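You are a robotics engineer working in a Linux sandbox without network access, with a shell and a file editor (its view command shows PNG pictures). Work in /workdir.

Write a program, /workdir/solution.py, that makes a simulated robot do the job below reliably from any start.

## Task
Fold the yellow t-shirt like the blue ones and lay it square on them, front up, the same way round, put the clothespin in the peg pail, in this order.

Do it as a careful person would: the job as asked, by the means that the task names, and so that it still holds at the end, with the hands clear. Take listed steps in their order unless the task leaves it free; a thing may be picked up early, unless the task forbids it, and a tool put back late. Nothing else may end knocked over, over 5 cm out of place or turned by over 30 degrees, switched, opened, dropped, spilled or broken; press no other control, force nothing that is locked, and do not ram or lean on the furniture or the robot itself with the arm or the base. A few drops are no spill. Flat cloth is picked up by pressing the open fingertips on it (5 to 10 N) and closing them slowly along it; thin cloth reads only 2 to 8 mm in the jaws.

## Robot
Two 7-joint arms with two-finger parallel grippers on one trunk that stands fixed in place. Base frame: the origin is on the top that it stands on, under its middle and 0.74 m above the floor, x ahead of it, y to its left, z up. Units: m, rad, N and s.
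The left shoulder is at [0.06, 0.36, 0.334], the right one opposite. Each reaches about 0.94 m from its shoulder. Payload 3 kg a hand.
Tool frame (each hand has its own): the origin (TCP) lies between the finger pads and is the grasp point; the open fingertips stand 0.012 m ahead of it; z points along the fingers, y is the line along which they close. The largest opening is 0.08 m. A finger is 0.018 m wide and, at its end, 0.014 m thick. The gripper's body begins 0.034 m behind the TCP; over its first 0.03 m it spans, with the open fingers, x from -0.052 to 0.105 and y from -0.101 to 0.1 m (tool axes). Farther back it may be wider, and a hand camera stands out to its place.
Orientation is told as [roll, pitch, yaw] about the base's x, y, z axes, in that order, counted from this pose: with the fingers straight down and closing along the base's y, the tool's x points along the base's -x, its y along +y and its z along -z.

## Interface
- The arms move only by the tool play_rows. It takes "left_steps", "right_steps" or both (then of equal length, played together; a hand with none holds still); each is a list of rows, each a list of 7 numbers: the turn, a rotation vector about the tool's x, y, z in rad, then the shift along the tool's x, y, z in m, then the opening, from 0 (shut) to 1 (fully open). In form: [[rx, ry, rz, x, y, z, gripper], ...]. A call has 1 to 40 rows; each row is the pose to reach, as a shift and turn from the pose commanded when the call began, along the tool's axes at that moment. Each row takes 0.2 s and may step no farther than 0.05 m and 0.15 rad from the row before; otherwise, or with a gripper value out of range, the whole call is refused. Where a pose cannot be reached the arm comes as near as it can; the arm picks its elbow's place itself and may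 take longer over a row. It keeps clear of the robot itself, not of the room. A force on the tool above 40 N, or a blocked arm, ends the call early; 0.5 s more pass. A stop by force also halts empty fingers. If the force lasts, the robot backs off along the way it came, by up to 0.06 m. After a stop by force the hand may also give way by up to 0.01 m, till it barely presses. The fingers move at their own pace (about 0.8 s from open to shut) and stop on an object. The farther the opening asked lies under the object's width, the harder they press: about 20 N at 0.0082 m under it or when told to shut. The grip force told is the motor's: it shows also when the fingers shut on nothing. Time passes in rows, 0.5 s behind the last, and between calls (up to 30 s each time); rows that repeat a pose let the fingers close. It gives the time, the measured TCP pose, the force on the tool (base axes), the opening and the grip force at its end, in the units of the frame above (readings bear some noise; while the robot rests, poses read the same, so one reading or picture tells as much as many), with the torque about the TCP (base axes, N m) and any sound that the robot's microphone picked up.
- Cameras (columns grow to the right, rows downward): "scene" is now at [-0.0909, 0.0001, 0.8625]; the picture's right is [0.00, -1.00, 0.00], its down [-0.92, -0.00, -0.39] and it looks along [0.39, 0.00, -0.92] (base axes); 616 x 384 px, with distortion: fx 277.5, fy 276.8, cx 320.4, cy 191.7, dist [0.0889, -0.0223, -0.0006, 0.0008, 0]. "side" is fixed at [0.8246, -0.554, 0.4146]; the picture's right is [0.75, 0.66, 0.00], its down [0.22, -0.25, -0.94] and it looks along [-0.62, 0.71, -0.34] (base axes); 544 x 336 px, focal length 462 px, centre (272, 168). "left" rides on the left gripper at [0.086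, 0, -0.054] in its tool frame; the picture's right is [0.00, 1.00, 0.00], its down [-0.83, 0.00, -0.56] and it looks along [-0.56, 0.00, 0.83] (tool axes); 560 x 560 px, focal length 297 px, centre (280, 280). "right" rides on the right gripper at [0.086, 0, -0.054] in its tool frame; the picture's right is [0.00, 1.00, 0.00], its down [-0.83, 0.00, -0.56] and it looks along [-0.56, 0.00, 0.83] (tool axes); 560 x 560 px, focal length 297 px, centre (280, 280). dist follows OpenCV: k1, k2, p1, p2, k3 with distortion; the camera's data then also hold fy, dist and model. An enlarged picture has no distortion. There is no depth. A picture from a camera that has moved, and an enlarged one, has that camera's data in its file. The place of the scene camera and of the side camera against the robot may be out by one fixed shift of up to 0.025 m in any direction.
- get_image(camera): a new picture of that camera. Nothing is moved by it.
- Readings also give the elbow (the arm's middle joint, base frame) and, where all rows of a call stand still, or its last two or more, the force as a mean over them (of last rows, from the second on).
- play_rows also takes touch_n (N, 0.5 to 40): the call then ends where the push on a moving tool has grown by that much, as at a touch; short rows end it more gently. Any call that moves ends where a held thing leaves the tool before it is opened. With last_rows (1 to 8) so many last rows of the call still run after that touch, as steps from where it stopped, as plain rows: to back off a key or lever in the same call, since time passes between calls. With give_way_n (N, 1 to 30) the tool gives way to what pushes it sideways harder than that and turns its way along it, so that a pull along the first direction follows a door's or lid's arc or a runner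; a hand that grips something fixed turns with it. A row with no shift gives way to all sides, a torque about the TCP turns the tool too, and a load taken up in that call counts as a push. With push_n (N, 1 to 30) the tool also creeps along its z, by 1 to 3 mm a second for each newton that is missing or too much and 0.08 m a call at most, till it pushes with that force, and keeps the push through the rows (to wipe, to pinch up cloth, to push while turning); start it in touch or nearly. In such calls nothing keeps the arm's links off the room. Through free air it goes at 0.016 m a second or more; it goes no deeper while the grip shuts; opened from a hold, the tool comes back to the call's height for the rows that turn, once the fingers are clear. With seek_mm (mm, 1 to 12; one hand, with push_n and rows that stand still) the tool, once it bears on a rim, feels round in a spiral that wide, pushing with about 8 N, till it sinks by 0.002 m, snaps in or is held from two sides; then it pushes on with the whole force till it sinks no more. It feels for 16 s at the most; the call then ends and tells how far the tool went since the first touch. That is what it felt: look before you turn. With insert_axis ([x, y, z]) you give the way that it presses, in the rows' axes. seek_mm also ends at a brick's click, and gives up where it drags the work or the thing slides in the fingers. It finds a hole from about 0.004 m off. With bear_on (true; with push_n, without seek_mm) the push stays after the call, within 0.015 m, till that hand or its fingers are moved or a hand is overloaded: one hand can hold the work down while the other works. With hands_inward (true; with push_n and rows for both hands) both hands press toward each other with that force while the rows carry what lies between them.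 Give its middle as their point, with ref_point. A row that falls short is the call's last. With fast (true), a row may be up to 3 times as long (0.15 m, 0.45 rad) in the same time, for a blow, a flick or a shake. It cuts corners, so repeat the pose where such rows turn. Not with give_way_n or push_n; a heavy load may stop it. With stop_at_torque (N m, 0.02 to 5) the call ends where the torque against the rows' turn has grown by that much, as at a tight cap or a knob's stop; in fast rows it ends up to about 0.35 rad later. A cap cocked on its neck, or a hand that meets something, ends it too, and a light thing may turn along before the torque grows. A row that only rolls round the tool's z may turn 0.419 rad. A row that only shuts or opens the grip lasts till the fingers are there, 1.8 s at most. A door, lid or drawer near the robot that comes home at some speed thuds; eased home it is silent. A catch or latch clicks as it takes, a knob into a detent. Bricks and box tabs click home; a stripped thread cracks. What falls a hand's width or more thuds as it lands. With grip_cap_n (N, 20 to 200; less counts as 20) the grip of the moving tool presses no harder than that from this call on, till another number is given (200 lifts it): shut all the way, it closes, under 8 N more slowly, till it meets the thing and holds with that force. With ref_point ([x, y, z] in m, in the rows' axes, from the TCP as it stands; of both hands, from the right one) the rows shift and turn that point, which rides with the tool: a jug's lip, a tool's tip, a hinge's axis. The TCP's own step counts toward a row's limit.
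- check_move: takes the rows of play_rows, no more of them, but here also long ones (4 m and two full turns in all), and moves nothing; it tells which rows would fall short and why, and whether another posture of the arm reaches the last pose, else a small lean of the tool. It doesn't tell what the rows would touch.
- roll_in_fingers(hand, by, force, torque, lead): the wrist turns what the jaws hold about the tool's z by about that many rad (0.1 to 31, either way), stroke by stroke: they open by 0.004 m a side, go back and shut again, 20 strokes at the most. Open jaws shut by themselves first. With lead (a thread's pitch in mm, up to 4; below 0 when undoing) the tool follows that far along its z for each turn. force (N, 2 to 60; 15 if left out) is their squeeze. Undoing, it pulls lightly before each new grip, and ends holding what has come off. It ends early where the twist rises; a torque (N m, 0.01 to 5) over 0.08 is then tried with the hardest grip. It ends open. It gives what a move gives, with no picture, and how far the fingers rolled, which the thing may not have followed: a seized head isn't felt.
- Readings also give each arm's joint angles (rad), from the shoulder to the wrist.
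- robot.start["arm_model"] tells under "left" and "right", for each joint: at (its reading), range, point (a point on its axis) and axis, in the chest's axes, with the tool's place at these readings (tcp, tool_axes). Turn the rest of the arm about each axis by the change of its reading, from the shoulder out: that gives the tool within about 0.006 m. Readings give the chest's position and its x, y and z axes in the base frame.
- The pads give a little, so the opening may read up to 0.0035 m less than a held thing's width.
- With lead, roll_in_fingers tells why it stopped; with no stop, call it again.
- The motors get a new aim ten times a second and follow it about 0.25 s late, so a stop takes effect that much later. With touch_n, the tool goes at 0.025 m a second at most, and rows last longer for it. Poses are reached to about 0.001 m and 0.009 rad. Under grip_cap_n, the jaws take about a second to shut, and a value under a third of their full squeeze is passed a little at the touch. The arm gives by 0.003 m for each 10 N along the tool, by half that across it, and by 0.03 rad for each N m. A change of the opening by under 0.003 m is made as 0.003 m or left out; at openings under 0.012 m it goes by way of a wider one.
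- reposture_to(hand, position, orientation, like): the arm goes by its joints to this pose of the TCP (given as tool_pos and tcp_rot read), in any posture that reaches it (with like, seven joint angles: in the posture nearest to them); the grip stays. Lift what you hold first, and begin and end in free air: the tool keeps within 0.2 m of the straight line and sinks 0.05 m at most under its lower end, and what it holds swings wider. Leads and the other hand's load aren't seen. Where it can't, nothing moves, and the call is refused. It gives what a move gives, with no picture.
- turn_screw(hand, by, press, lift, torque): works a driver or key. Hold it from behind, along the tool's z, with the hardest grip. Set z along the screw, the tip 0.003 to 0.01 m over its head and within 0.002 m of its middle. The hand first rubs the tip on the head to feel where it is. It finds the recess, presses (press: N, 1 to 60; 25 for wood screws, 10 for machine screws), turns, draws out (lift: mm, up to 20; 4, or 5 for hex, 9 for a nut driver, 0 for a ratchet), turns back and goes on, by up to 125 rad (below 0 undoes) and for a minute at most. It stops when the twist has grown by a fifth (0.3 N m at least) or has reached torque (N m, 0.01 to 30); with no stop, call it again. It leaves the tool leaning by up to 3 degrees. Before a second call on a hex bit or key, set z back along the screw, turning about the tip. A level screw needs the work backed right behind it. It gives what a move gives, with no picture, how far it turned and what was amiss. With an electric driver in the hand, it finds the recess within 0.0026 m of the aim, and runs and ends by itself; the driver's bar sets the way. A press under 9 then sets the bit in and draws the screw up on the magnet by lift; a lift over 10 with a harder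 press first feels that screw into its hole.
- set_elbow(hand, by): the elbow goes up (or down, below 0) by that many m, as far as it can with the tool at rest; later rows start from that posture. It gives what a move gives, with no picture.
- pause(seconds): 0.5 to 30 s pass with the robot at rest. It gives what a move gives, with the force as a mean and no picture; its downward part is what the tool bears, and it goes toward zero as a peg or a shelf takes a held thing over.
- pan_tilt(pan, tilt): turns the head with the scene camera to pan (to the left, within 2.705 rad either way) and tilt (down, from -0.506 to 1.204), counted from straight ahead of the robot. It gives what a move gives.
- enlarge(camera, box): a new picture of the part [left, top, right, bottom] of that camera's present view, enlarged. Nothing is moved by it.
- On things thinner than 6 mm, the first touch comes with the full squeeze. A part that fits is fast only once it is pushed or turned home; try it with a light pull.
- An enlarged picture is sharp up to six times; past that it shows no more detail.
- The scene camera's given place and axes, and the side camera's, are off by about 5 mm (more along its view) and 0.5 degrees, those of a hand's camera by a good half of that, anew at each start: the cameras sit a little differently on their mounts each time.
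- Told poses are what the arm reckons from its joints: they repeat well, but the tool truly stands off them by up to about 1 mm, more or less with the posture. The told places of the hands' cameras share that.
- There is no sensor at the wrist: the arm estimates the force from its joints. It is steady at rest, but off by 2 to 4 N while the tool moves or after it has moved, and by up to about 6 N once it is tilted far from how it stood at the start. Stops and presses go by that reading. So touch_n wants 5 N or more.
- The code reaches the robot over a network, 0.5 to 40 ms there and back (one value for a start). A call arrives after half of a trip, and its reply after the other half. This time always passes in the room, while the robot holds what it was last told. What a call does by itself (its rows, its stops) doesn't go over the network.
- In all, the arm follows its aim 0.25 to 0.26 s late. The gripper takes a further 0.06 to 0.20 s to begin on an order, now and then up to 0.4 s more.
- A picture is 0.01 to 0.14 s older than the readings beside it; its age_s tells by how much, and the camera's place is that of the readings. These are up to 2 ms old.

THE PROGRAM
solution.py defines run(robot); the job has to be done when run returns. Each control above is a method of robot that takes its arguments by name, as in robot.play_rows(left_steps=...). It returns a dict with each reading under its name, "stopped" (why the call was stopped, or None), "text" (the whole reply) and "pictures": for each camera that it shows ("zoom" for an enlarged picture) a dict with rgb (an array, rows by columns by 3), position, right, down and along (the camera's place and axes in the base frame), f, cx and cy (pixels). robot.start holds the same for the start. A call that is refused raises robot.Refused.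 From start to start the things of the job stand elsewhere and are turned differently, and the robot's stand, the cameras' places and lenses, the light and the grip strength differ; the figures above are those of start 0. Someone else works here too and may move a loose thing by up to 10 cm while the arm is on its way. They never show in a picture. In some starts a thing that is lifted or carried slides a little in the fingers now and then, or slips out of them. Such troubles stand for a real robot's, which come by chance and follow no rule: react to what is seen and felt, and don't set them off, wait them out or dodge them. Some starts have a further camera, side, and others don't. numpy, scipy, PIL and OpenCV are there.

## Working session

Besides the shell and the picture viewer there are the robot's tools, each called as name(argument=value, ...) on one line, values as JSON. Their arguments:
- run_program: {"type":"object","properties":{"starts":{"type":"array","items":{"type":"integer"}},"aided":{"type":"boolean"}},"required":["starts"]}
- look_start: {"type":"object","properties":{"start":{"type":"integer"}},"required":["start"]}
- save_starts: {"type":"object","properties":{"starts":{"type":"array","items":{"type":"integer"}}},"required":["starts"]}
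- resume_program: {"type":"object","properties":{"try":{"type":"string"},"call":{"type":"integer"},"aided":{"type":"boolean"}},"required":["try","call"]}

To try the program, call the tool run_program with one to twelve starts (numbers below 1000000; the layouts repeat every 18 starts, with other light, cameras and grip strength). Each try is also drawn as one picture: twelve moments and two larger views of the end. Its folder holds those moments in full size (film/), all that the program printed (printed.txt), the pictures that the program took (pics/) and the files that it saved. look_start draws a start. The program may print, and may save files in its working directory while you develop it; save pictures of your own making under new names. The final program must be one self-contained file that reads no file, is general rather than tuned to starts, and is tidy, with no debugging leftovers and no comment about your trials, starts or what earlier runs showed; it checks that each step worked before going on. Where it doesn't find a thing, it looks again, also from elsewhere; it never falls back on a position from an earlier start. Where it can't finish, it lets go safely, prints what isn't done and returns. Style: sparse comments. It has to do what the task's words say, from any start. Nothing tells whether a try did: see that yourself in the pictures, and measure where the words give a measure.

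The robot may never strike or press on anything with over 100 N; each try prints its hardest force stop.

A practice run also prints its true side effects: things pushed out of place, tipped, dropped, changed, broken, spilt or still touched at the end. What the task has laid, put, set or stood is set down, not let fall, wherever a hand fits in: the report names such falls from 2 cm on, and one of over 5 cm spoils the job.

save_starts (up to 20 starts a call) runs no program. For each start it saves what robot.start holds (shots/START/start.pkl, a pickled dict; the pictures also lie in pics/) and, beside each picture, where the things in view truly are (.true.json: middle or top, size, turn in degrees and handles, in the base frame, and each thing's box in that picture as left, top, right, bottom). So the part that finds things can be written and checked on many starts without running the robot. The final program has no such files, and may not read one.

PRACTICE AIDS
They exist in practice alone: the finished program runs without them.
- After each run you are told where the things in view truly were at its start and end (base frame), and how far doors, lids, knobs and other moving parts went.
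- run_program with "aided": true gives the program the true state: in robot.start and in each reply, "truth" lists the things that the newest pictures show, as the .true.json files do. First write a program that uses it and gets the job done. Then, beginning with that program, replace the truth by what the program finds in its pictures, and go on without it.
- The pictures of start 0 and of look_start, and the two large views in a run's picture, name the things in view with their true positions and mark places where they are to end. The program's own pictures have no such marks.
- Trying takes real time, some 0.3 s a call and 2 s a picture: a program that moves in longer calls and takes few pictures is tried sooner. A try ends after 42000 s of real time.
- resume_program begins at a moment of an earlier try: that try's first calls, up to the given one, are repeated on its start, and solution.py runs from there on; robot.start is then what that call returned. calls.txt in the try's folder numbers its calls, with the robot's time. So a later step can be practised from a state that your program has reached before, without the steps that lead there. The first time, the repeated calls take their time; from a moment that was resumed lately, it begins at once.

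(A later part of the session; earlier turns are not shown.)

```bash
cd /workdir; sed -n 1,520p solution.py
```

```text
"""Folds the yellow t-shirt, lays it on the blue pile, then puts the clothespin in the peg pail."""
import itertools
from contextlib import suppress

import cv2
import numpy as np
from scipy import ndimage
from scipy.spatial.transform import Rotation

HANDS = ("left", "right")
SHOULDER = {"left": np.array([0.06, 0.36, 0.334]), "right": np.array([0.06, -0.36, 0.334])}
UP = np.array([0.0, 0.0, 1.0])
JAWS = 0.08
TABLE_DEPTH = 0.755
PILE_TOP = 0.042
PAIL_TOP, PAIL_RADIUS = 0.085, 0.06
PIN_LENGTH = 0.072
ONE_LAYER, TWO_LAYERS, PIN_WIDTH = 0.0012, 0.0029, 0.005  # the least that the jaws read on them
HALF = 0.091  # from the shirt's middle to each side fold

CELL = 0.002
GRID = np.stack(np.meshgrid(np.arange(-0.2, 1.0, CELL), np.arange(-0.8, 0.9, CELL), indexing="ij"), -1)
# Each cell's distance from the feet of the arms and of the camera mast.
FROM_ROBOT = np.min([np.linalg.norm(GRID - foot[:2], axis=-1) - radius
                     for foot, radius in ((SHOULDER["left"], 0.085), (SHOULDER["right"], 0.085), ((0, 0), 0.075))], 0)


class Failed(Exception):
    """A step that didn't work; another try may."""


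def unit(angle):
    return np.array([np.cos(angle), np.sin(angle)])


def heading(vector):
    return np.arctan2(vector[1], vector[0])


def wrap(angle, middle=0.0):
    return (angle - middle + np.pi) % (2 * np.pi) - np.pi + middle


class Frame:
    """A place on the table: u runs along the angle, w to the left of it."""

    def __init__(self, origin, angle):
        self.origin, self.angle = np.array(origin[:2], float), angle
        self.axes = np.array([unit(angle), unit(angle + np.pi / 2)])

    def at(self, u, w, z=0.0):
        return np.append(self.origin + np.array([u, w]) @ self.axes, z)

    def local(self, points):
        return (np.asarray(points)[..., :2] - self.origin) @ self.axes.T

    def moved(self, u, w, turn=0.0):
        return Frame(self.at(u, w), self.angle + turn)


# Seeing

def project(camera, points):
    offset = points - np.asarray(camera["position"])
    depth = offset @ camera["along"]
    x, y = (offset @ camera[axis] / np.maximum(depth, 1e-3) for axis in ("right", "down"))
    r2 = x * x + y * y
    valid = (depth > 0.02) & (r2 < 3)
    if camera.get("dist") is not None:
        k1, k2, p1, p2, k3 = camera["dist"]
        k = 1 + r2 * (k1 + r2 * (k2 + r2 * k3))
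        x, y = x * k + 2 * p1 * x * y + p2 * (r2 + 2 * x * x), y * k + p1 * (r2 + 2 * y * y) + 2 * p2 * x * y
    pixels = np.stack([camera["cx"] + camera["f"] * x, camera["cy"] + camera.get("fy", camera["f"]) * y], -1)
    return np.where(valid[..., None], pixels - 0.5, -9.0).astype(np.float32)


class View:
    """A picture laid out on the grid as if all of it lay at height z, sorted by colour."""

    def __init__(self, camera, z):
        self.camera = camera
        pixels = project(camera, np.dstack([GRID, np.full(GRID.shape[:2], z)]))
        picture = cv2.GaussianBlur(camera["rgb"].astype(np.float32), (0, 0), 0.9)
        rows, columns = picture.shape[:2]
        self.past_fingers = pixels[..., 1] < 0.61 * rows
        self.seen = (pixels.min(-1) > 1) & (pixels[..., 0] < columns - 2) & (pixels[..., 1] < rows - 2)
        red, self.light, blue = cv2.split(np.log(cv2.remap(picture, pixels, None, cv2.INTER_LINEAR) + 3))
        green, warm = self.light - (red + blue) / 2, red - blue
        # The table's own colour takes the colour cast out.
        plain = self.seen & (np.abs(green - 0.16) < 0.09) & (np.abs(warm) < 0.3)
        if plain.sum() > 500:
            green, warm = green - np.median(green[plain]) + 0.14, warm - np.median(warm[plain])
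        self.yellow = self.seen & (warm > 0.75) & (green > 0.18) & (red > self.light)
        self.red = self.seen & (warm > 0.6) & (green < -0.12)
        self.cloth = self.seen & (warm > 0.5)
        self.blue = self.seen & (warm < -0.25) & (green > -0.06)
        self.table = self.seen & (np.abs(warm) < 0.25) & (green > 0.06) & (green < 0.4)
        self.wood = self.seen & (warm > 0.27) & (green > -0.1) & (green < 0.16)
        self.pale = self.seen & (np.abs(warm - 0.1) < 0.35) & (green < 0.085)


def blob(mask, weight=None):
    """The connected part of the mask that holds the most weight, with its holes filled."""
    labels, count = ndimage.label(ndimage.binary_opening(mask))
    if not count:
        return np.zeros_like(mask)
    totals = np.bincount(labels.ravel(), (mask if weight is None else weight).ravel())
    return ndimage.binary_fill_holes(labels == 1 + np.argmax(totals[1:]))


def fuse(views, colour):
    """Where the views on average put a colour; cells that a view can't judge don't count."""
    votes, known = np.zeros((2, *GRID.shape[:2]), np.float32)
    for view in views:
        judged = getattr(view, colour) | view.blue | view.table
        votes += cv2.GaussianBlur(getattr(view, colour).astype(np.float32), (0, 0), 2.5)
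        known += cv2.GaussianBlur(judged.astype(np.float32), (0, 0), 2.5)
    anywhere = np.any([getattr(view, colour) for view in views], 0)
    return anywhere & (votes > 0.5 * known)


def cloth_in(views):
    return blob(fuse(views, "cloth"), np.any([view.yellow for view in views], 0))


def area(mask):
    return mask.sum() * CELL ** 2


def inset(mask, distance):
    return ndimage.distance_transform_edt(mask) * CELL > distance


def clearance(mask):
    return (ndimage.distance_transform_edt(~mask) - ndimage.distance_transform_edt(mask)) * CELL


def distance_from(point):
    return np.linalg.norm(GRID - point[:2], axis=-1)


def stray_area(mask, views, colour):
    """How much the views show of the colour well outside the mask, and of the table well inside it."""
    outside, stray = clearance(mask), 0.0
    for view in views:
        wrong = getattr(view, colour) & (outside > 0.014) & (outside < 0.1) | view.table & (outside < -0.014)
        close = view.past_fingers & (distance_from(view.camera["position"]) < 0.25)
        stray += area(ndimage.binary_opening(wrong & close))
    return stray


def border(points, axis, sign, low, high):
    """The outermost points to one side, one for each slice from low to high along the other axis."""
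    found = []
    for start in np.arange(low, high, 2 * CELL):
        part = points[np.abs(points[:, 1 - axis] - start - CELL) < CELL]
        if len(part):
            found.append(part[np.argmax(sign * part[:, axis])])
    if len(found) < 2:
        raise Failed("the cloth's edge is not where it should be")
    return np.array(found)


def edge(points, axis, sign, low, high):
    return np.median(border(points, axis, sign, low, high)[:, axis])


def slope(line, axis):
    """A robust slope of a border along the given axis against the other one."""
    half = len(line) // 2
    step = line[half:2 * half] - line[:half]
    return np.median(step[:, axis] / step[:, 1 - axis])


class Shirt:
    """The flat shirt. Its frame lies at the back of the neck, with u toward the hem."""

    def __init__(self, mask):
        points = GRID[mask]
        if area(mask) < 0.08:
            raise Failed("the yellow shirt is not in view")
        middle, sample = points.mean(0), points[::23]

        def symmetry(angle):
            frame = Frame(middle, angle)
            return lookup(mask, frame.origin + frame.local(sample) * [1, -1] @ frame.axes).mean()

        frame = Frame(middle, max(np.radians(np.arange(0, 180, 1.0)), key=symmetry))
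        local = frame.local(points)
        if local[np.abs(local[:, 1]) > 0.85 * np.abs(local[:, 1]).max(), 0].mean() > 0:
            frame = frame.moved(0, 0, np.pi)
        for _ in range(2):
            local = frame.local(points)
            hem = edge(local, 0, 1, -0.1, 0.1)
            sides = [border(local, 1, sign, hem - 0.22, hem - 0.02) for sign in (1, -1)]
            turn = (slope(sides[0], 1) + slope(sides[1], 1) - 2 * slope(border(local, 0, 1, -0.13, 0.13), 0)) / 4
            left, right = (np.median(side[:, 1]) for side in sides)
            frame = frame.moved(edge(local, 0, -1, -0.02, 0.02), (left + right) / 2, turn)
        self.frame, self.points = frame, frame.local(points)
        self.length = edge(self.points, 0, 1, -0.1, 0.1)
        self.half = (left - right) / 2
        self.span = np.abs(self.points[:, 1]).max()


def lookup(image, points):
    index = np.round((points[..., :2] - GRID[0, 0]) / CELL).astype(int)
    return image[np.clip(index[..., 0], 0, image.shape[0] - 1), np.clip(index[..., 1], 0, image.shape[1] - 1)]


class Box:
    """A folded garment: the frame lies in its middle, with u from the collar toward the fold."""

    def __init__(self, mask, angle):
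        points = GRID[mask]
        frame = Frame(points.mean(0), angle)
        for _ in range(3):
            local = frame.local(points)
            sides = [border(local, 1, sign, -0.08, 0.08) for sign in (1, -1)]
            far = border(local, 0, 1, -0.065, 0.065)
            left, right = (np.median(side[:, 1]) for side in sides)
            near = np.percentile(border(local, 0, -1, -0.08, 0.08)[:, 0], 25)
            turn = (slope(sides[0], 1) + slope(sides[1], 1) - slope(far, 0)) / 3
            self.length, self.width = np.median(far[:, 0]) - near, left - right
            frame = frame.moved(near + self.length / 2, (left + right) / 2, turn)
        self.frame, self.mask, self.points = frame, mask, frame.local(points)
        self.corners = np.array([frame.at(u * self.length, w * self.width)[:2]
                                 for u in (-0.5, 0.5) for w in (-0.5, 0.5)])


def find_pile(views):
    mask = fuse(views, "blue")
    mask = blob(mask, inset(mask, 0.04))
    if not 0.025 < area(mask) < 0.08:
        raise Failed("the blue pile is not in view")
    _, (a, b), degrees = cv2.minAreaRect(GRID[mask].astype(np.float32))
    box = Box(mask, np.radians(degrees if a > b else degrees + 90))
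    # The collar's seams make its end the less even one.
    local, lines = box.frame.local(GRID), np.zeros(2)
    for view in views:
        relief = np.abs(ndimage.gaussian_laplace(view.light, 2.0))
        zones = [inset(view.blue, 0.014) & (np.abs(local[..., 1]) < 0.06) & (np.abs(local[..., 0] - end * 0.07) < 0.03)
                 for end in (-1, 1)]
        if min(zone.sum() for zone in zones) > 300:
            lines += [relief[zone].mean() for zone in zones]
    return Box(mask, box.frame.angle + (np.pi if lines[1] > lines[0] else 0))


def find_table(mask, about):
    """A frame on the table's front edge, which is the longest straight border ahead; u points away from the wall."""
    rim, bins = GRID[mask & ~inset(mask, 1.5 * CELL)], np.arange(0.25, 1.0, 0.006)
    angles = about + np.radians(np.arange(-45, 45, 0.5))
    counts = np.array([np.histogram(rim @ unit(angle), bins)[0] for angle in angles])
    turn, index = np.unravel_index(np.argmax(counts), counts.shape)
    return Frame((bins[index] + 0.003) * unit(angles[turn]), angles[turn])


def disc_mean(mask, inner, outer):
    span = np.arange(-int(outer / CELL), int(outer / CELL) + 1) * CELL
    radius = np.hypot(*np.meshgrid(span, span))
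    kernel = ((radius >= inner) & (radius <= outer)).astype(np.float32)
    return cv2.filter2D(mask.astype(np.float32), -1, kernel / kernel.sum())


def find_pail(cameras, allowed):
    """A pale ring of the rim's size with table around it, where no picture shows anything else."""
    score, elsewise = np.zeros((2, *GRID.shape[:2]), np.float32)
    for view in (View(camera, PAIL_TOP) for camera in cameras):
        known = (view.table | view.yellow | view.blue) & ~view.pale
        inside = disc_mean(view.pale, PAIL_RADIUS - 0.012, PAIL_RADIUS - 0.002)
        inside -= 2 * disc_mean(known & view.table, 0, PAIL_RADIUS - 0.002)
        around = disc_mean(known, PAIL_RADIUS + 0.002, PAIL_RADIUS + 0.012)
        score += (inside > 0.4) * (around > 0.35) * np.maximum(inside + around - 1, 0) ** 2 / view.camera["position"][2]
        elsewise = np.maximum(elsewise, disc_mean(known, 0, 0.025))
    score *= allowed & (elsewise < 0.6) & (FROM_ROBOT > 0.04)
    best = np.unravel_index(np.argmax(score), score.shape)
    return GRID[best] if score[best] > 0.15 else None


def pin_in_pail(camera, pail):
    return area(View(camera, 0.01).cloth & (distance_from(pail) < 0.045)) > 0.00015


def find_pins(camera, allowed):
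    """Wooden things of the clothespin's size with table around them: how ill each fits, and a frame along it."""
    view = View(camera, 0.007)
    labels, count = ndimage.label(ndimage.binary_closing(view.wood | view.cloth, iterations=2))
    sizes, found = np.bincount(labels.ravel(), minlength=count + 1) * CELL ** 2, []
    for label in np.flatnonzero((sizes > 0.0004) & (sizes < 0.002)):
        mask = labels == label
        middle, sides, degrees = cv2.minAreaRect(GRID[mask].astype(np.float32))
        ring = ndimage.binary_dilation(mask, iterations=7) & ~ndimage.binary_dilation(mask, iterations=3)
        misfit = abs(max(sides) - PIN_LENGTH) / 0.016 + max(0.0, min(sides) - 0.016) / 0.014
        hemmed = 1 - view.table[ring].mean()
        if misfit < 1.2 and hemmed < 0.45 and allowed[mask].all():
            angle = np.radians(degrees if sides[0] > sides[1] else degrees + 90)
            found.append((misfit + 3 * hemmed, Frame(middle, angle)))
    return found


def best_of(rated):
    return min(rated, key=lambda one: one[0], default=(np.inf, None))

# Choosing where to fold

def arm_gap(hand, own, other):
    """How far, seen from above, the other hand stays from this arm."""
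    foot = SHOULDER[hand][:2]
    along = own - foot
    share = np.clip(np.sum((other - foot) * along, -1) / np.sum(along * along, -1), 0, 1)
    return np.linalg.norm(foot + share[..., None] * along - other, axis=-1)


def pair_margins(left, right, tall=None, nearest=0.28, farthest=0.8):
    """The room left, in metres, with the hands at these places; tall is given where they are down at the table."""
    apart = np.linalg.norm(left - right, axis=-1, keepdims=True)
    axis = (left - right) / apart
    across = axis[..., ::-1] * [-1, 1]
    lean = 0.055 * (apart < 0.2) * axis
    margins = []
    for hand, own, other, out in (("left", left, right, 1), ("right", right, left, -1)):
        radius = np.linalg.norm(own + out * lean - SHOULDER[hand][:2], axis=-1)
        margins += [radius - nearest, farthest - radius, arm_gap(hand, own + out * lean, other - out * lean) - 0.19]
        if tall is not None:
            parts = 0.075 * across, -0.075 * across, 0.08 * out * axis
            margins += [lookup(tall, own + part) - 0.03 for part in parts]
    return margins


def choose_place(shirt, free, tall, low):
    """Where the turned-over shirt is to lie so that both hands can make every fold.

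    Gives its frame, the side that is lifted, and the order in which shoulder and hem go to the left and right hand.
    """
    room, spots = clearance(~free), GRID[::5, ::5][free[::5, ::5]]
    end, best = shirt.length, (np.inf,)
    outline = [(u, w) for u in np.linspace(0, end, 5) for w in (-HALF, shirt.half)]
    outline += [(0, 0), (end / 2, 0), (end, 0)]
    outline += [(0.09, shirt.span), (0.18, shirt.span - 0.05), (0.04, shirt.span - 0.06)]
    for order in (1, -1):
        for side in (1, -1):
            first = [shirt.frame.at(u, side * HALF)[:2] for u in (0.025, end - 0.02)][::order]
            opening = min(pair_margins(*first, tall, nearest=0.2))
            for angle in -order * np.radians(np.arange(60, 171, 5)):
                axes = Frame((0, 0), angle).axes * [[1], [side]]

                def at(u, w):
                    return spots + np.array([u, w]) @ axes

                def ends(near, far):
                    return [at(*near), at(*far)][::order]

                def across(u):
                    return at(u, -side * (HALF - 0.02)), at(u, side * (HALF - 0.02))

                margins = [np.full(len(spots), opening)] + [lookup(room, at(u, w)) for u, w in outline]
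                margins += pair_margins(*ends((0.025, shirt.span + 0.01), (end - 0.02, shirt.half + 0.035)), None, 0.25)
                margins += pair_margins(*ends((0.025, -HALF - 0.01), (end - 0.02, -HALF - 0.01)), tall)
                margins += pair_margins(*ends((0.1, shirt.span - 0.03), (end - 0.02, shirt.half - 0.02)), tall)
                margins += pair_margins(*across(0.85 * end), nearest=0.3)
                for u in (0.02, end):
                    margins += pair_margins(*across(u), tall, farthest=0.765)
                    margins += [lookup(low, at(u, w * (HALF + 0.065))) - 0.02 for w in (1, -1)]
                risk = np.exp(-np.clip(margins, -0.2, 0.2) / 0.012).sum(0)
                index = np.argmin(risk)
                if risk[index] < best[0]:
                    best = (risk[index], Frame(spots[index], angle), side, order)
    return best[1:]



# Moving. A pose is [x, y, z, roll, pitch, yaw, opening]; a pitch above 0 leans the wrist away from the hand's camera.

def axes_of(pose):
    return Rotation.from_euler("xyz", pose[..., 3:6]).as_matrix() * [-1.0, 1.0, -1.0]


def from_foot(hand, point):
    return point[:2] - SHOULDER[hand][:2]


def pose_at(hand, point, yaw, pitch=0.0, opening=0.0, roll=0.0):
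    """The yaw is counted so that the way to it stays within the last joint's range."""
    middle = heading(from_foot(hand, point)) + (-0.8 if hand == "left" else 0.8)
    return np.array([*point, roll, pitch, wrap(yaw, middle), opening])


def overreach(hand, pose, least=0.236):
    """How far the wrist joint lies beyond the arm's reach, or (below 0) too close to the shoulder."""
    along = axes_of(pose)[..., 2]
    offset = pose[..., :3] - 0.207 * along - SHOULDER[hand]
    length = np.hypot(np.sum(offset * along, -1), np.linalg.norm(np.cross(offset, along), axis=-1) - 0.088)
    return length - np.clip(length, least, 0.705)


def leaned(hand, pose, pitches=(-0.3, 0.6), rolls=(0.0, 0.0)):
    """The pose, leaned as little as the arm's reach demands."""
    tries = np.tile(pose, (1 + 11 * 31, 1))
    tries[1:, 3:5] = list(itertools.product(np.linspace(*rolls, 11), np.linspace(*pitches, 31)))
    return tries[np.argmin(50 * np.abs(overreach(hand, tries)) + np.sum((tries - pose) ** 2, 1))]


def pair(left, right, axis=None, pitch=(0.0, 0.0), opening=0.0):
    """Poses for both hands that close across the axis from the right to the left one, cameras outward."""
    axis = heading(left - right) if axis is None else axis
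    return np.array([pose_at("left", left, axis + np.pi, pitch[0], opening),
                     pose_at("right", right, axis, pitch[1], opening)])


def shifted(poses, by, opening=None):
    poses = np.array(poses)
    poses[..., :3] += by
    if opening is not None:
        poses[..., 6] = opening
    return poses


def within_reach(poses, near=0.31, hands=HANDS, least=0.236):
    """The poses shifted alike until none is close to its arm's foot, folded up or at full stretch."""
    for _ in range(8):
        for index, hand in enumerate(hands):
            offset, beyond = from_foot(hand, poses[index]), overreach(hand, poses[index], least)
            push = -beyond if beyond > 0 else max(near - np.linalg.norm(offset), -beyond)
            poses = shifted(poses, np.append(push * unit(heading(offset)), 0))
    return poses


def swing(start, goal):
    """The way between two pairs of poses on which the hands circle each other and keep off the arms' feet."""
    lines = [poses[0, :2] - poses[1, :2] for poses in (start, goal)]
    angles, lengths = [wrap(heading(line), np.pi / 2) for line in lines], np.linalg.norm(lines, axis=1)
    radii = [[np.linalg.norm(from_foot(hand, pose)) for hand, pose in zip(HANDS, poses)] for poses in (start, goal)]
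    count, way = 2 + int(max(abs(angles[1] - angles[0]) / 0.25, np.abs(goal - start)[:, :2].max() / 0.08)), []
    for share in np.linspace(0, 1, count + 1)[1:-1]:
        poses = start + share * (goal - start)
        arm = np.interp(share, (0, 1), lengths) / 2 * unit(np.interp(share, (0, 1), angles))
        poses[:, :2] = poses[:, :2].mean(0) + [arm, -arm]
        near = np.interp(share, (0, 0.3, 0.7, 1), (min(*radii[0], 0.33), 0.33, 0.33, min(*radii[1], 0.33)))
        way.append(within_reach(poses, near))
    return way + [goal]


class Arms:
    """A way is a list of points to go through, each of them a pose for every hand named."""

    def __init__(self, robot):
        self.robot, self.state, self.errors = robot, robot.start, (Failed, robot.Refused)
        self.opening = {hand: min(JAWS, self.state[hand + "_opening"]) for hand in HANDS}

    def pose(self, hand):
        roll, pitch, yaw = self.state[hand + "_tcp_rot"]
        return pose_at(hand, np.array(self.state[hand + "_tool_pos"]), yaw, pitch, self.opening[hand], roll)

    def poses(self, hands=HANDS):
        return np.array([self.pose(hand) for hand in hands])

    def holds(self, hand, thickness):
        return self.opening[hand] == 0 and self.state[hand + "_opening"] > thickness

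    def holds_cloth(self):
        return all(self.holds(hand, ONE_LAYER) and np.linalg.norm(self.state[hand + "_contact_force"]) < 15
                   for hand in HANDS)

    def picture(self, camera):
        return self.robot.get_image(camera=camera)["pictures"][camera]

    def views(self, z):
        return [View(self.picture(hand), z) for hand in HANDS]

    def filled(self, way, hands, step=0.045, turn=0.12):
        dense = [self.poses(hands)]
        for goal in np.reshape(way, (len(way), len(hands), 7)):
            start = dense[-1]
            change = goal - start
            count = max(np.linalg.norm(change[:, :3], axis=1).max() / step, np.abs(change[:, 3:6]).sum(1).max() / turn)
            for share in np.linspace(0, 1, int(np.ceil(max(count - 0.05, 1))) + 1)[1:]:
                dense.append(np.column_stack([(start + share * change)[:, :6], goal[:, 6]]))
        return np.array(dense[1:])

    def rows(self, dense, hands):
        steps = {}
        for hand, poses in zip(hands, dense.swapaxes(0, 1)):
            start = self.pose(hand)
            axes = axes_of(start)
            turns = Rotation.from_matrix(axes.T @ axes_of(poses)).as_rotvec()
            grips = np.clip(poses[:, 6] / JAWS, 0, 1)
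            steps[hand + "_steps"] = np.column_stack([turns, (poses[:, :3] - start[:3]) @ axes, grips]).tolist()
        return steps

    def reaches(self, way, hands=HANDS):
        dense = self.filled(way, hands)
        dense = dense[np.linspace(0, len(dense) - 1, min(len(dense), 40)).round().astype(int)]
        try:
            text = self.robot.check_move(**self.rows(dense, hands))["text"]
        except self.robot.Refused:
            return False
        return "fall short" not in text

    def go(self, way, hands=HANDS, step=0.045, slack=0.05, **options):
        dense, snags = self.filled(way, hands, step), 0
        while len(dense):
            self.state = self.robot.play_rows(**self.rows(dense[:40], hands), **options)
            self.opening.update(zip(hands, dense[:40][-1, :, 6]))
            gaps = np.linalg.norm(dense[:40, :, :3] - self.poses(hands)[:, :3], axis=-1).max(1)
            if self.state["stopped"]:
                # Cloth under the fingertips can snag for an instant.
                snags += 1
                if snags > 2 or not self.holds_cloth():
                    raise Failed(f"a move was stopped: {self.state['stopped']}")
                dense = dense[np.argmin(gaps):]
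            elif gaps[-1] > slack:
                raise Failed("a hand didn't get where it should")
            else:
                dense = dense[40:]
            if len(dense):
                dense = self.filled(dense, hands, step)

    def park(self, hand, bearing):
        """Takes the raised arm by its joints to a plain posture; tells whether it could."""
        try:
            self.state = self.robot.reposture_to(
```

```bash
cd /workdir; sed -n 520,900p solution.py
```

```text
            self.state = self.robot.reposture_to(
                hand=hand, position=[*(SHOULDER[hand][:2] + 0.5 * unit(bearing)), 0.33], orientation=[0, 0, bearing],
                like=[-bearing if hand == "left" else bearing, -0.2, 0, 2.3, 0, 1.05, 0])
        except self.robot.Refused:
            return False
        return True

    def home(self):
        for hand in HANDS:
            pose = self.pose(hand)
            if pose[2] < 0.2:
                with suppress(*self.errors):
                    self.go([within_reach([shifted(pose, (0.2 - pose[2]) * UP)], 0, [hand])], [hand])
        first = self.park("left", 0.0)
        second = self.park("right", 0.3)
        if second and not first:
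            self.park("left", 0.0)

    def wound_up(self):
        return np.abs([self.state[hand + "_joint angles"] for hand in HANDS])[:, [0, 2, 4]].max() > 1.5

    def visit(self, goal):
        """Takes the empty hands to the poses, by way of home if an arm is wound up or wouldn't get there."""
        if self.wound_up() or not self.reaches(swing(self.poses(), goal)):
            self.home()
        self.go(swing(self.poses(), goal), slack=0.1)

    def sweep(self, bearings, turn=0.0):
        """Raises the open hands and brings them round their arms' feet; with a turn of pi their cameras look back."""
        start = shifted(self.poses(), 0, 0.036)
        start[:, 2] = np.maximum(start[:, 2], 0.38)
        way = [within_reach(start, 0)]
        for share in np.linspace(0.2, 1, 5):
            way.append([])
            for hand, pose, bearing in zip(HANDS, way[0], bearings):
                foot, offset = SHOULDER[hand][:2], from_foot(hand, pose)
                goal = pose_at(hand, np.append(foot + 0.48 * unit(bearing), 0.38), bearing + turn, opening=0.036)
                radius = np.interp(share, (0, 1), (np.linalg.norm(offset), 0.48))
                between = pose + share * (goal - pose)
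                between[:2] = foot + radius * unit(np.interp(share, (0, 1), (heading(offset), bearing)))
                way[-1].append(between)
        self.go(way, slack=0.1)

    def look(self, place, axis, z):
        """Both hands' views of a place, from either side of it."""
        frame = Frame(place, wrap(axis, np.pi / 2))
        self.visit(within_reach(pair(frame.at(0.16, 0, 0.35), frame.at(-0.16, 0, 0.35), opening=0.036)))
        return self.views(z)

    def pinch(self, force, drift):
        """Presses the open fingertips on the cloth and closes them, going on after a snag.

        A tilted hand sinks to keep its lower finger down. With a unit drift, the finger on that side stands still.
        """
        for options in ({"push_n": force}, {"push_n": force}, {}):
            steps = {}
            for hand, pose in zip(HANDS, self.poses()):
                shift = pose[6] * (drift @ axes_of(pose) / 2 + abs(pose[3]) / 4 * UP)
                steps[hand + "_steps"] = [np.r_[0, 0, 0, shift * (1 - share), pose[6] / JAWS * share].tolist()
                                          for share in (1, 1, 1, 1, 0.7, 0.4, 0.1, 0)]
            self.state = self.robot.play_rows(**steps, **options)
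            if not self.state["stopped"]:
                break
            for hand in HANDS:
                self.opening[hand] = self.state[hand + "_opening"] if self.state[hand + "_opening"] > 0.012 else 0.0
        self.opening = dict.fromkeys(HANDS, 0.0)

    def let_go(self, outward, stages):
        """Opens while drawing the fingers off over the cloth's edge; a stage is (outward, up, opening)."""
        way = [[leaned(hand, shifted(pose, np.append(ahead * outward, up), opening),
                       pose[4] + [-0.1, 0.1], pose[3] + [-0.3, 0.3])
                for hand, pose in zip(HANDS, self.poses())] for ahead, up, opening in stages]
        way += [within_reach(shifted(way[-1], up * UP), 0, least=least) for up, least in ((0.02, 0.25), (0.07, 0.29))]
        self.go(way, step=0.03)


# What stands where

# Points on the nearly shut fingers, and on the gripper's body, camera and wrist, in tool axes.
FINGERS = np.array([(x, side * y, z) for x in (-0.009, 0.009) for side in (1, -1)
                    for y, z in ((0.028, 0.012), (0.029, 0), (0.03, -0.012), (0.036, -0.023), (0.042, -0.034))])
BODY = np.array([(x, y, z) for x in (-0.032, 0.032) for y in np.linspace(-0.1, 0.1, 11) for z in (-0.034, -0.1)]
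                + [(x, y, -0.034) for x in (-0.052, 0.05, 0.07, 0.09, 0.105) for y in (-0.03, 0, 0.03)]
                + [(*0.06 * unit(angle), z) for angle in np.arange(8) * np.pi / 4 for z in (-0.15, -0.25)])


def lowest(pose, heights, shape):
    """The least height of the TCP at which the shape clears the map of heights."""
    offsets = shape @ axes_of(pose).T
    return np.max(lookup(heights, pose[:3] + offsets) - offsets[:, 2])


def lowest_hand(pose, heights):
    tips = [(x, side * (pose[6] / 2 + 0.018), 0.012) for x in (-0.009, 0.009) for side in (-1, 0, 1)]
    return lowest(pose, heights, np.vstack([tips, BODY]))


class Room:
    def __init__(self, arms):
        self.arms, self.scene_error = arms, np.zeros(3)
        self.table = self.pile = self.pail = self.open_spot = None

    def scene(self):
        camera = dict(self.arms.picture("scene"))
        camera["position"] = camera["position"] - self.scene_error
        return camera

    def stations(self):
        """Moves the hands from one place to look from to the next."""
        for turn in (np.pi, 0):
            for bearings in ((0.0, 0.3), (0.7, 0.7), (-0.5, -0.4)):
                self.arms.sweep(bearings, turn)
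                yield [self.scene()] + [self.arms.picture(hand) for hand in HANDS]

    def seek(self, find, z, cameras):
        """What find makes of these pictures, or else of those from one station after another."""
        for cameras in itertools.chain([cameras], self.stations()):
            try:
                return find([View(camera, z) for camera in cameras])
            except Failed as error:
                missing = error
        raise missing

    def survey(self):
        """Gives the flat shirt, its mask and the free part of the table."""
        arms = self.arms
        arms.sweep((0.0, 0.3) if self.table is None else (0.4, 0.0))
        scene = self.scene()
        rough = self.seek(lambda views: Shirt(cloth_in(views)), 0.003, [scene])
        views = arms.look(rough.frame.at(0.2, 0), np.pi / 2, 0.003)
        mask = cloth_in(views)
        shirt = Shirt(mask)
        self.open_spot = shirt.frame.at(shirt.length / 2, 0)
        error = rough.frame.at(rough.length / 2, 0) - self.open_spot
        if np.linalg.norm(error) < 0.04:
            self.scene_error, scene["position"] = self.scene_error + error, scene["position"] - error
        plain = View(scene, 0)
        self.table = find_table(blob(ndimage.binary_closing(plain.table | mask, iterations=4), mask), shirt.frame.angle)
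        self.pile = self.seek(find_pile, PILE_TOP - 0.006, [scene])
        self.pail = find_pail([scene] + [view.camera for view in views], self.on_table(0))
        free = ndimage.binary_closing(np.any([view.table for view in views + [plain]], 0) | mask, iterations=2)
        return shirt, mask, free & blob(free, mask) & self.on_table(0) & (self.obstacles() > 0)

    def on_table(self, margin):
        ahead = self.table.local(GRID)[..., 0]
        return (ahead < margin) & (ahead > -TABLE_DEPTH - margin)

    def obstacles(self):
        """Each cell's distance from the robot's feet and the pail."""
        if self.pail is None:
            return FROM_ROBOT
        return np.minimum(FROM_ROBOT, distance_from(self.pail) - PAIL_RADIUS - 0.01)

    def heights(self):
        """What a hand has to stay above: the wall behind the table, the pile with the shirt on it, and the pail."""
        heights = np.zeros(GRID.shape[:2])
        if self.table is not None:
            heights[self.table.local(GRID)[..., 0] < -TABLE_DEPTH - 0.025] = 0.3
        if self.pile is not None:
            heights[clearance(self.pile.mask) < 0.025] = PILE_TOP + 0.03
        if self.pail is not None:
            heights[distance_from(self.pail) < PAIL_RADIUS + 0.012] = PAIL_TOP + 0.004
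        return heights

    def withdraw(self):
        """Sets down whatever the hands hold, opens them and takes them back to where they began."""
        arms = self.arms
        poses, holding = arms.poses(), [arms.holds(hand, ONE_LAYER) for hand in HANDS]
        low = [lowest_hand(pose, self.heights()) + 0.006 for pose in poses]
        poses[holding, 2] = np.minimum(poses[:, 2], low)[holding]
        if any(holding):
            with suppress(*arms.errors):
                arms.go([poses], touch_n=10)
        with suppress(*arms.errors):
            arms.go([shifted(arms.poses(), 0, 0.034)] * 2)
        arms.home()


# The shirt

STANCES = (0.07, 0.28), (0.074, 0.31), (0.078, 0.34), (0.082, 0.37)  # half the hands' distance, and their lean apart
LIFT_TILTS = -0.4, -0.3, -0.55, 0.0
COLLAR_LANDS = 0.05  # this far inside the hem; the opening fingers draw it out flush
PLEAT = 0.056  # of the folded shirt's end, gathered between the fingers
LAY_AHEAD = 0.004, 0.005, 0.03  # along, across and turn: what the shirt gives back as it settles
OPEN_SINGLE = (0, 0, 0.016), (0.012, 0.003, 0.032), (0.027, 0.02, 0.032)
OPEN_COLLAR = (0, 0, 0.02), (0.012, 0.003, 0.02), (0.035, 0.008, 0.02), (0.04, 0.03, 0.02)
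OPEN_BUNDLE = (0, 0, 0.022), (0.016, 0.003, 0.045), (0.038, 0.02, 0.045)


def smoothing(inward):
    """Stages that go back over the edge and spread the fingers there, which flattens what the pinch has left."""
    stages = ((0.05, 0.05, 0.02), (0, 0.05, 0.012), (0, 0.0025, 0.012),
              (0.012, 0.0025, 0.04), (0.03, 0.0025, 0.078), (0.034, 0.03, 0.078))
    return tuple((ahead - inward, up, opening) for ahead, up, opening in stages)


def corner(points, direction):
    """Where the points reach farthest in the direction."""
    if not len(points):
        raise Failed("the cloth's corner is not where it should be")
    reach = points @ direction
    return points[reach > reach.max() - 0.003 * np.linalg.norm(direction)].mean(0)


def side_by_side(frame, u, w, z, lean, tilt=0.0, opening=0.0):
    """Both hands closing along u and leaning apart; a tilt above 0 lowers the finger that is ahead."""
    left, right = (frame.at(*place) for place in np.broadcast(u, w, z))
    poses = pair(left, right, frame.angle + np.pi / 2, (-lean, -lean), opening)
    poses[:, 3] = np.multiply(tilt, (-1, 1))
    return poses


class Folding:
    def __init__(self, arms, room):
        self.arms, self.room, self.misses, self.square = arms, room, 0, False
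        self.doubted = np.zeros(GRID.shape[:2], bool)

    def first_reached(self, plans):
        """The first plan whose way, its first item, both arms can follow; failing that, one that they can begin."""
        tried = []
        for plan in plans:
            if self.arms.reaches(plan[0]):
                return plan
            tried.append(plan)
        return next((plan for plan in tried if self.arms.reaches(plan[0][:1])), tried[0])

    def approach(self, poses):
        self.arms.visit(within_reach(shifted(poses, 0.16 * UP), 0.3, least=0.29))

    def take(self, poses, mask, z, thickness=(ONE_LAYER, ONE_LAYER), force=7, drift=(0, 0)):
        """Comes down on the cloth, if it still lies as the mask has it, and pinches it with both hands."""
        arms = self.arms
        arms.go([within_reach(shifted(poses, up * UP), 0, least=least) for up, least in ((0.09, 0.28), (0.05, 0.26))])
        # Thick cloth strays more when seen at a slant; a second look that finds the same outline settles it.
        settled = area(mask ^ self.doubted) <= 0.1 * area(mask)
        if not settled and stray_area(mask, arms.views(z), "yellow") > 0.0002 + 0.06 * z:
            self.doubted = mask
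            raise Failed("the shirt seems to have been moved")
        arms.go([shifted(poses, height * UP) for height in (0.025, 0.008, 0)], slack=0.01)
        arms.pinch(min(force + 2, 10) if self.misses else force, np.append(drift, 0))
        if not all(arms.holds(hand, least) for hand, least in zip(HANDS, thickness)):
            self.misses += 1
            raise Failed("a hand didn't get hold of the shirt")
        self.misses = 0

    def ends(self, shoulder, hem, axis=None, pitch=(0.0, 0.0), opening=0.0):
        """Poses for the hand at the shoulder and the hand at the hem."""
        axis = None if axis is None else axis + (np.pi if self.order == 1 else 0)
        poses = pair(*[shoulder, hem][::self.order], axis, pitch[::self.order], opening)
        return np.array([leaned(hand, pose) for hand, pose in zip(HANDS, poses)])

    def look_along(self, w, z):
        axis = self.strip.angle + (np.pi if self.order == 1 else 0)
        return self.arms.look(self.strip.at(self.length / 2, w), axis, z)

    def turn_over(self):
        """Lifts the shirt by one fold line, so that this side falls to its back, and lays it front down."""
        arms, room = self.arms, self.room
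        shirt, mask, free = room.survey()
        strip, side, self.order = choose_place(shirt, free, room.obstacles(), clearance(room.pile.mask))
        self.strip, self.side, self.length = strip, side, shirt.length
        top = edge(shirt.points, 0, -1, side * HALF - 0.006, side * HALF + 0.006) + 0.02
        bottom = shirt.length - 0.02
        grasp = self.ends(shirt.frame.at(top, side * HALF, 0.019), shirt.frame.at(bottom, side * HALF, 0.019),
                          pitch=(0.15, 0.0), opening=0.036)
        grasp[:, 2] += 0.004 * np.abs(grasp[:, 4])
        self.approach(grasp)
        # Front and back aren't joined at the hem, so both have to be in the pinch.
        self.take(grasp, mask, 0.003, (ONE_LAYER, TWO_LAYERS if self.misses < 2 else ONE_LAYER)[::self.order])

        def over(near, far, z):
            slack = bottom - top - np.sqrt((bottom - top) ** 2 - (near - far) ** 2)
            return self.ends(strip.at(top, side * near, z), strip.at(bottom - slack, side * far, z),
                             pitch=grasp[::self.order, 4])

        held, inward = arms.poses(), np.append(-side * 0.02 * shirt.frame.axes[1], 0)
        arms.go([within_reach(shifted(held, inward + up * UP), near)
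                 for up, near in ((0.08, 0.25), (0.22, 0.3), (0.365, 0.31))], step=0.04)
        arms.go(swing(arms.poses(), over(shirt.span + 0.015, shirt.half + 0.04, 0.375)), step=0.04)
        arms.go([over(shirt.span - 0.03, shirt.half + 0.04, 0.325), over(shirt.half + 0.025, shirt.half + 0.025, 0.28),
                 over(shirt.half - 0.025, shirt.half - 0.025, 0.24)], step=0.025)
        arms.go([over(0.02 - HALF, 0.02 - HALF, 0.045), over(-HALF - 0.005, -HALF - 0.005, 0.023)], step=0.03)
        arms.let_go(-side * strip.axes[1], OPEN_SINGLE)

    def fold_side(self):
        """Folds the other side and its sleeve over onto the back."""
        arms, side, length = self.arms, self.side, self.length
        views = self.look_along(side * 0.04, 0.003)
        mask, strip = cloth_in(views), self.strip
        if not 0.095 < area(mask) < 0.14 or min(area(view.red & mask) for view in views) > 0.001:
            raise Failed("the shirt doesn't lie front down with one side folded in")
        for _ in range(2):
            line = border(strip.local(GRID[mask]), 1, -side, 0.05, length - 0.03)
            strip = strip.moved(length / 2, np.median(line[:, 1]) + side * HALF, slope(line, 1)).moved(-length / 2, 0)
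        self.strip = strip
        inner = strip.local(GRID[inset(mask, 0.02)])
        sleeve = corner(inner[inner[:, 0] < 0.35 * length], np.array([0.15, side]))
        hem = corner(inner[inner[:, 0] > 0.85 * length], np.array([1, side]))
        grasp = self.ends(strip.at(*sleeve, 0.019), strip.at(*hem, 0.019), strip.angle, opening=0.034)
        self.approach(grasp)
        self.take(grasp, mask, 0.003)

        def at(point, turn):
            radius = side * point[1] - HALF
            reach = radius * np.cos(turn) + 0.012 * turn / np.pi
            return strip.at(point[0], side * (HALF + reach), 0.017 + 0.7 * radius * np.sin(turn) + 0.008 * turn / np.pi)

        arms.go([self.ends(at(sleeve, turn), at(hem, turn), strip.angle, grasp[::self.order, 4])
                 for turn in np.linspace(0, np.pi, 9)[1:]], step=0.03)
        arms.let_go(-side * strip.axes[1], OPEN_SINGLE)

    def fold_half(self):
        """Folds the collar's half onto the hem's."""
        arms = self.arms
        views = self.look_along(0, 0.005)
        mask, frame = cloth_in(views), self.strip.moved(self.length / 2, 0, np.pi)
        for _ in range(2):
            sides = [border(frame.local(GRID[mask]), 1, sign, -0.18, 0.18) for sign in (1, -1)]
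            frame = frame.moved(0, *np.mean([(np.median(side[:, 1]), slope(side, 1)) for side in sides], 0))
        points = frame.local(GRID[mask])
        if not 0.75 < area(mask) / (2 * HALF * self.length) < 1.2:
            raise Failed("the shirt's sides aren't folded in")
        ends = points[:, 0].max(), points[:, 0].min()
        upper, lower = (np.mean([edge(points, 1, sign, low, low + 0.04) for sign in (1, -1)])
                        for low in (ends[0] - 0.07, ends[1] + 0.02))
        deeper = 0.005 * min(self.misses, 2)

        def plan(spread, lean):
            w = np.array([spread, -spread])
            start = np.array([edge(points, 0, 1, one - 0.01, one + 0.01) for one in upper + w]) - 0.024 - deeper
            goal = np.array([edge(points, 0, -1, one - 0.01, one + 0.01) for one in lower + w]) + COLLAR_LANDS + deeper
            way = [side_by_side(frame, start, upper + w, 0.022, lean, 0.1, 0.032 + deeper)]
            for turn in np.linspace(0, np.pi, 11)[1:]:
                share = (1 - np.cos(turn)) / 2
                z = 0.018 + 0.3 * (start - goal).mean() * np.sin(turn) + 0.012 * share
                u, middle = start + share * (goal - start), upper + share * (lower - upper)
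                way.append(side_by_side(frame, u, middle + w, z, lean, 0.1 * (1 - share)))
            return way[:4] + [within_reach(poses, 0) for poses in way[4:-1]] + way[-1:],

        self.approach(plan(*STANCES[1])[0][0])
        way, = self.first_reached(plan(*stance) for stance in STANCES)
        self.take(way[0], mask, 0.005)
        arms.go(way[1:], step=0.035)
        arms.let_go(-frame.axes[0], OPEN_COLLAR + smoothing(0.02))
        self.bundle = frame.moved(ends[1] + self.length / 4, 0)

    def laying(self, bundle, hang, spread, lean, turn=0.0, skew=0.0, nearer=0.0, short=0.0):
        """The way from above the pile's far end to its collar end; the last three spare the right arm some reach."""
        back = bundle.length / 2 - hang
        pile = self.room.pile.frame.moved(*LAY_AHEAD).moved(back, 0, turn).moved(-back, 0)
        pile = Frame(pile.origin - nearer * unit(heading(from_foot("right", pile.origin))), pile.angle)
        w = np.array([spread, -spread])
        drop = hang * np.cos(skew) + (bundle.width / 2 + w) * np.sin(skew)
        way = []
        for out, up in ((1, 1.25), (1, 1), (0.79, 0.87), (0.42, 0.55), (0.1, 0.22), (0, 0)):
            u = back + short * (1 - out) + out * drop * np.cos(skew)
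            z = PILE_TOP + 0.014 + np.maximum(up * drop, 0.014)
            poses = side_by_side(pile, u, w - out * drop * np.sin(skew), z, lean)
            poses[:, 5] -= out * skew
            way.append([leaned(hand, pose, (-0.85, -lean), (-0.5, 0.5)) for hand, pose in zip(HANDS, poses)])
        return np.array(way)

    def find_bundle(self):
        views = self.arms.look(self.bundle.origin, self.bundle.angle + np.pi / 2, 0.01)
        bundle, pile = Box(cloth_in(views), self.bundle.angle), self.room.pile
        self.bundle = bundle.frame
        if abs(bundle.length - pile.length) > 0.05 or abs(bundle.width - pile.width) > 0.04:
            raise Failed("the folded shirt isn't of the blue ones' size")
        return bundle

    def check_layers(self, frame, outer, spread, lean):
        """Looks under the peeled-up end, and puts it back if the lower layers aren't lifted with it."""
        arms, local, behind = self.arms, frame.local(GRID), 0.0
        for view, sign in zip(arms.views(0.004), (1, -1)):
            zone = (np.abs(local[..., 0] - outer - 0.02) < 0.05) & (np.abs(sign * local[..., 1] - 0.015) < 0.095)
            behind += area(zone & view.yellow)
        if behind > 0.0008:
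            self.misses += 1
            arms.go([side_by_side(frame, outer + PLEAT + ahead, (spread, -spread), z, lean)
                     for ahead, z in ((0.015, 0.065), (0, 0.028))], step=0.03)
```

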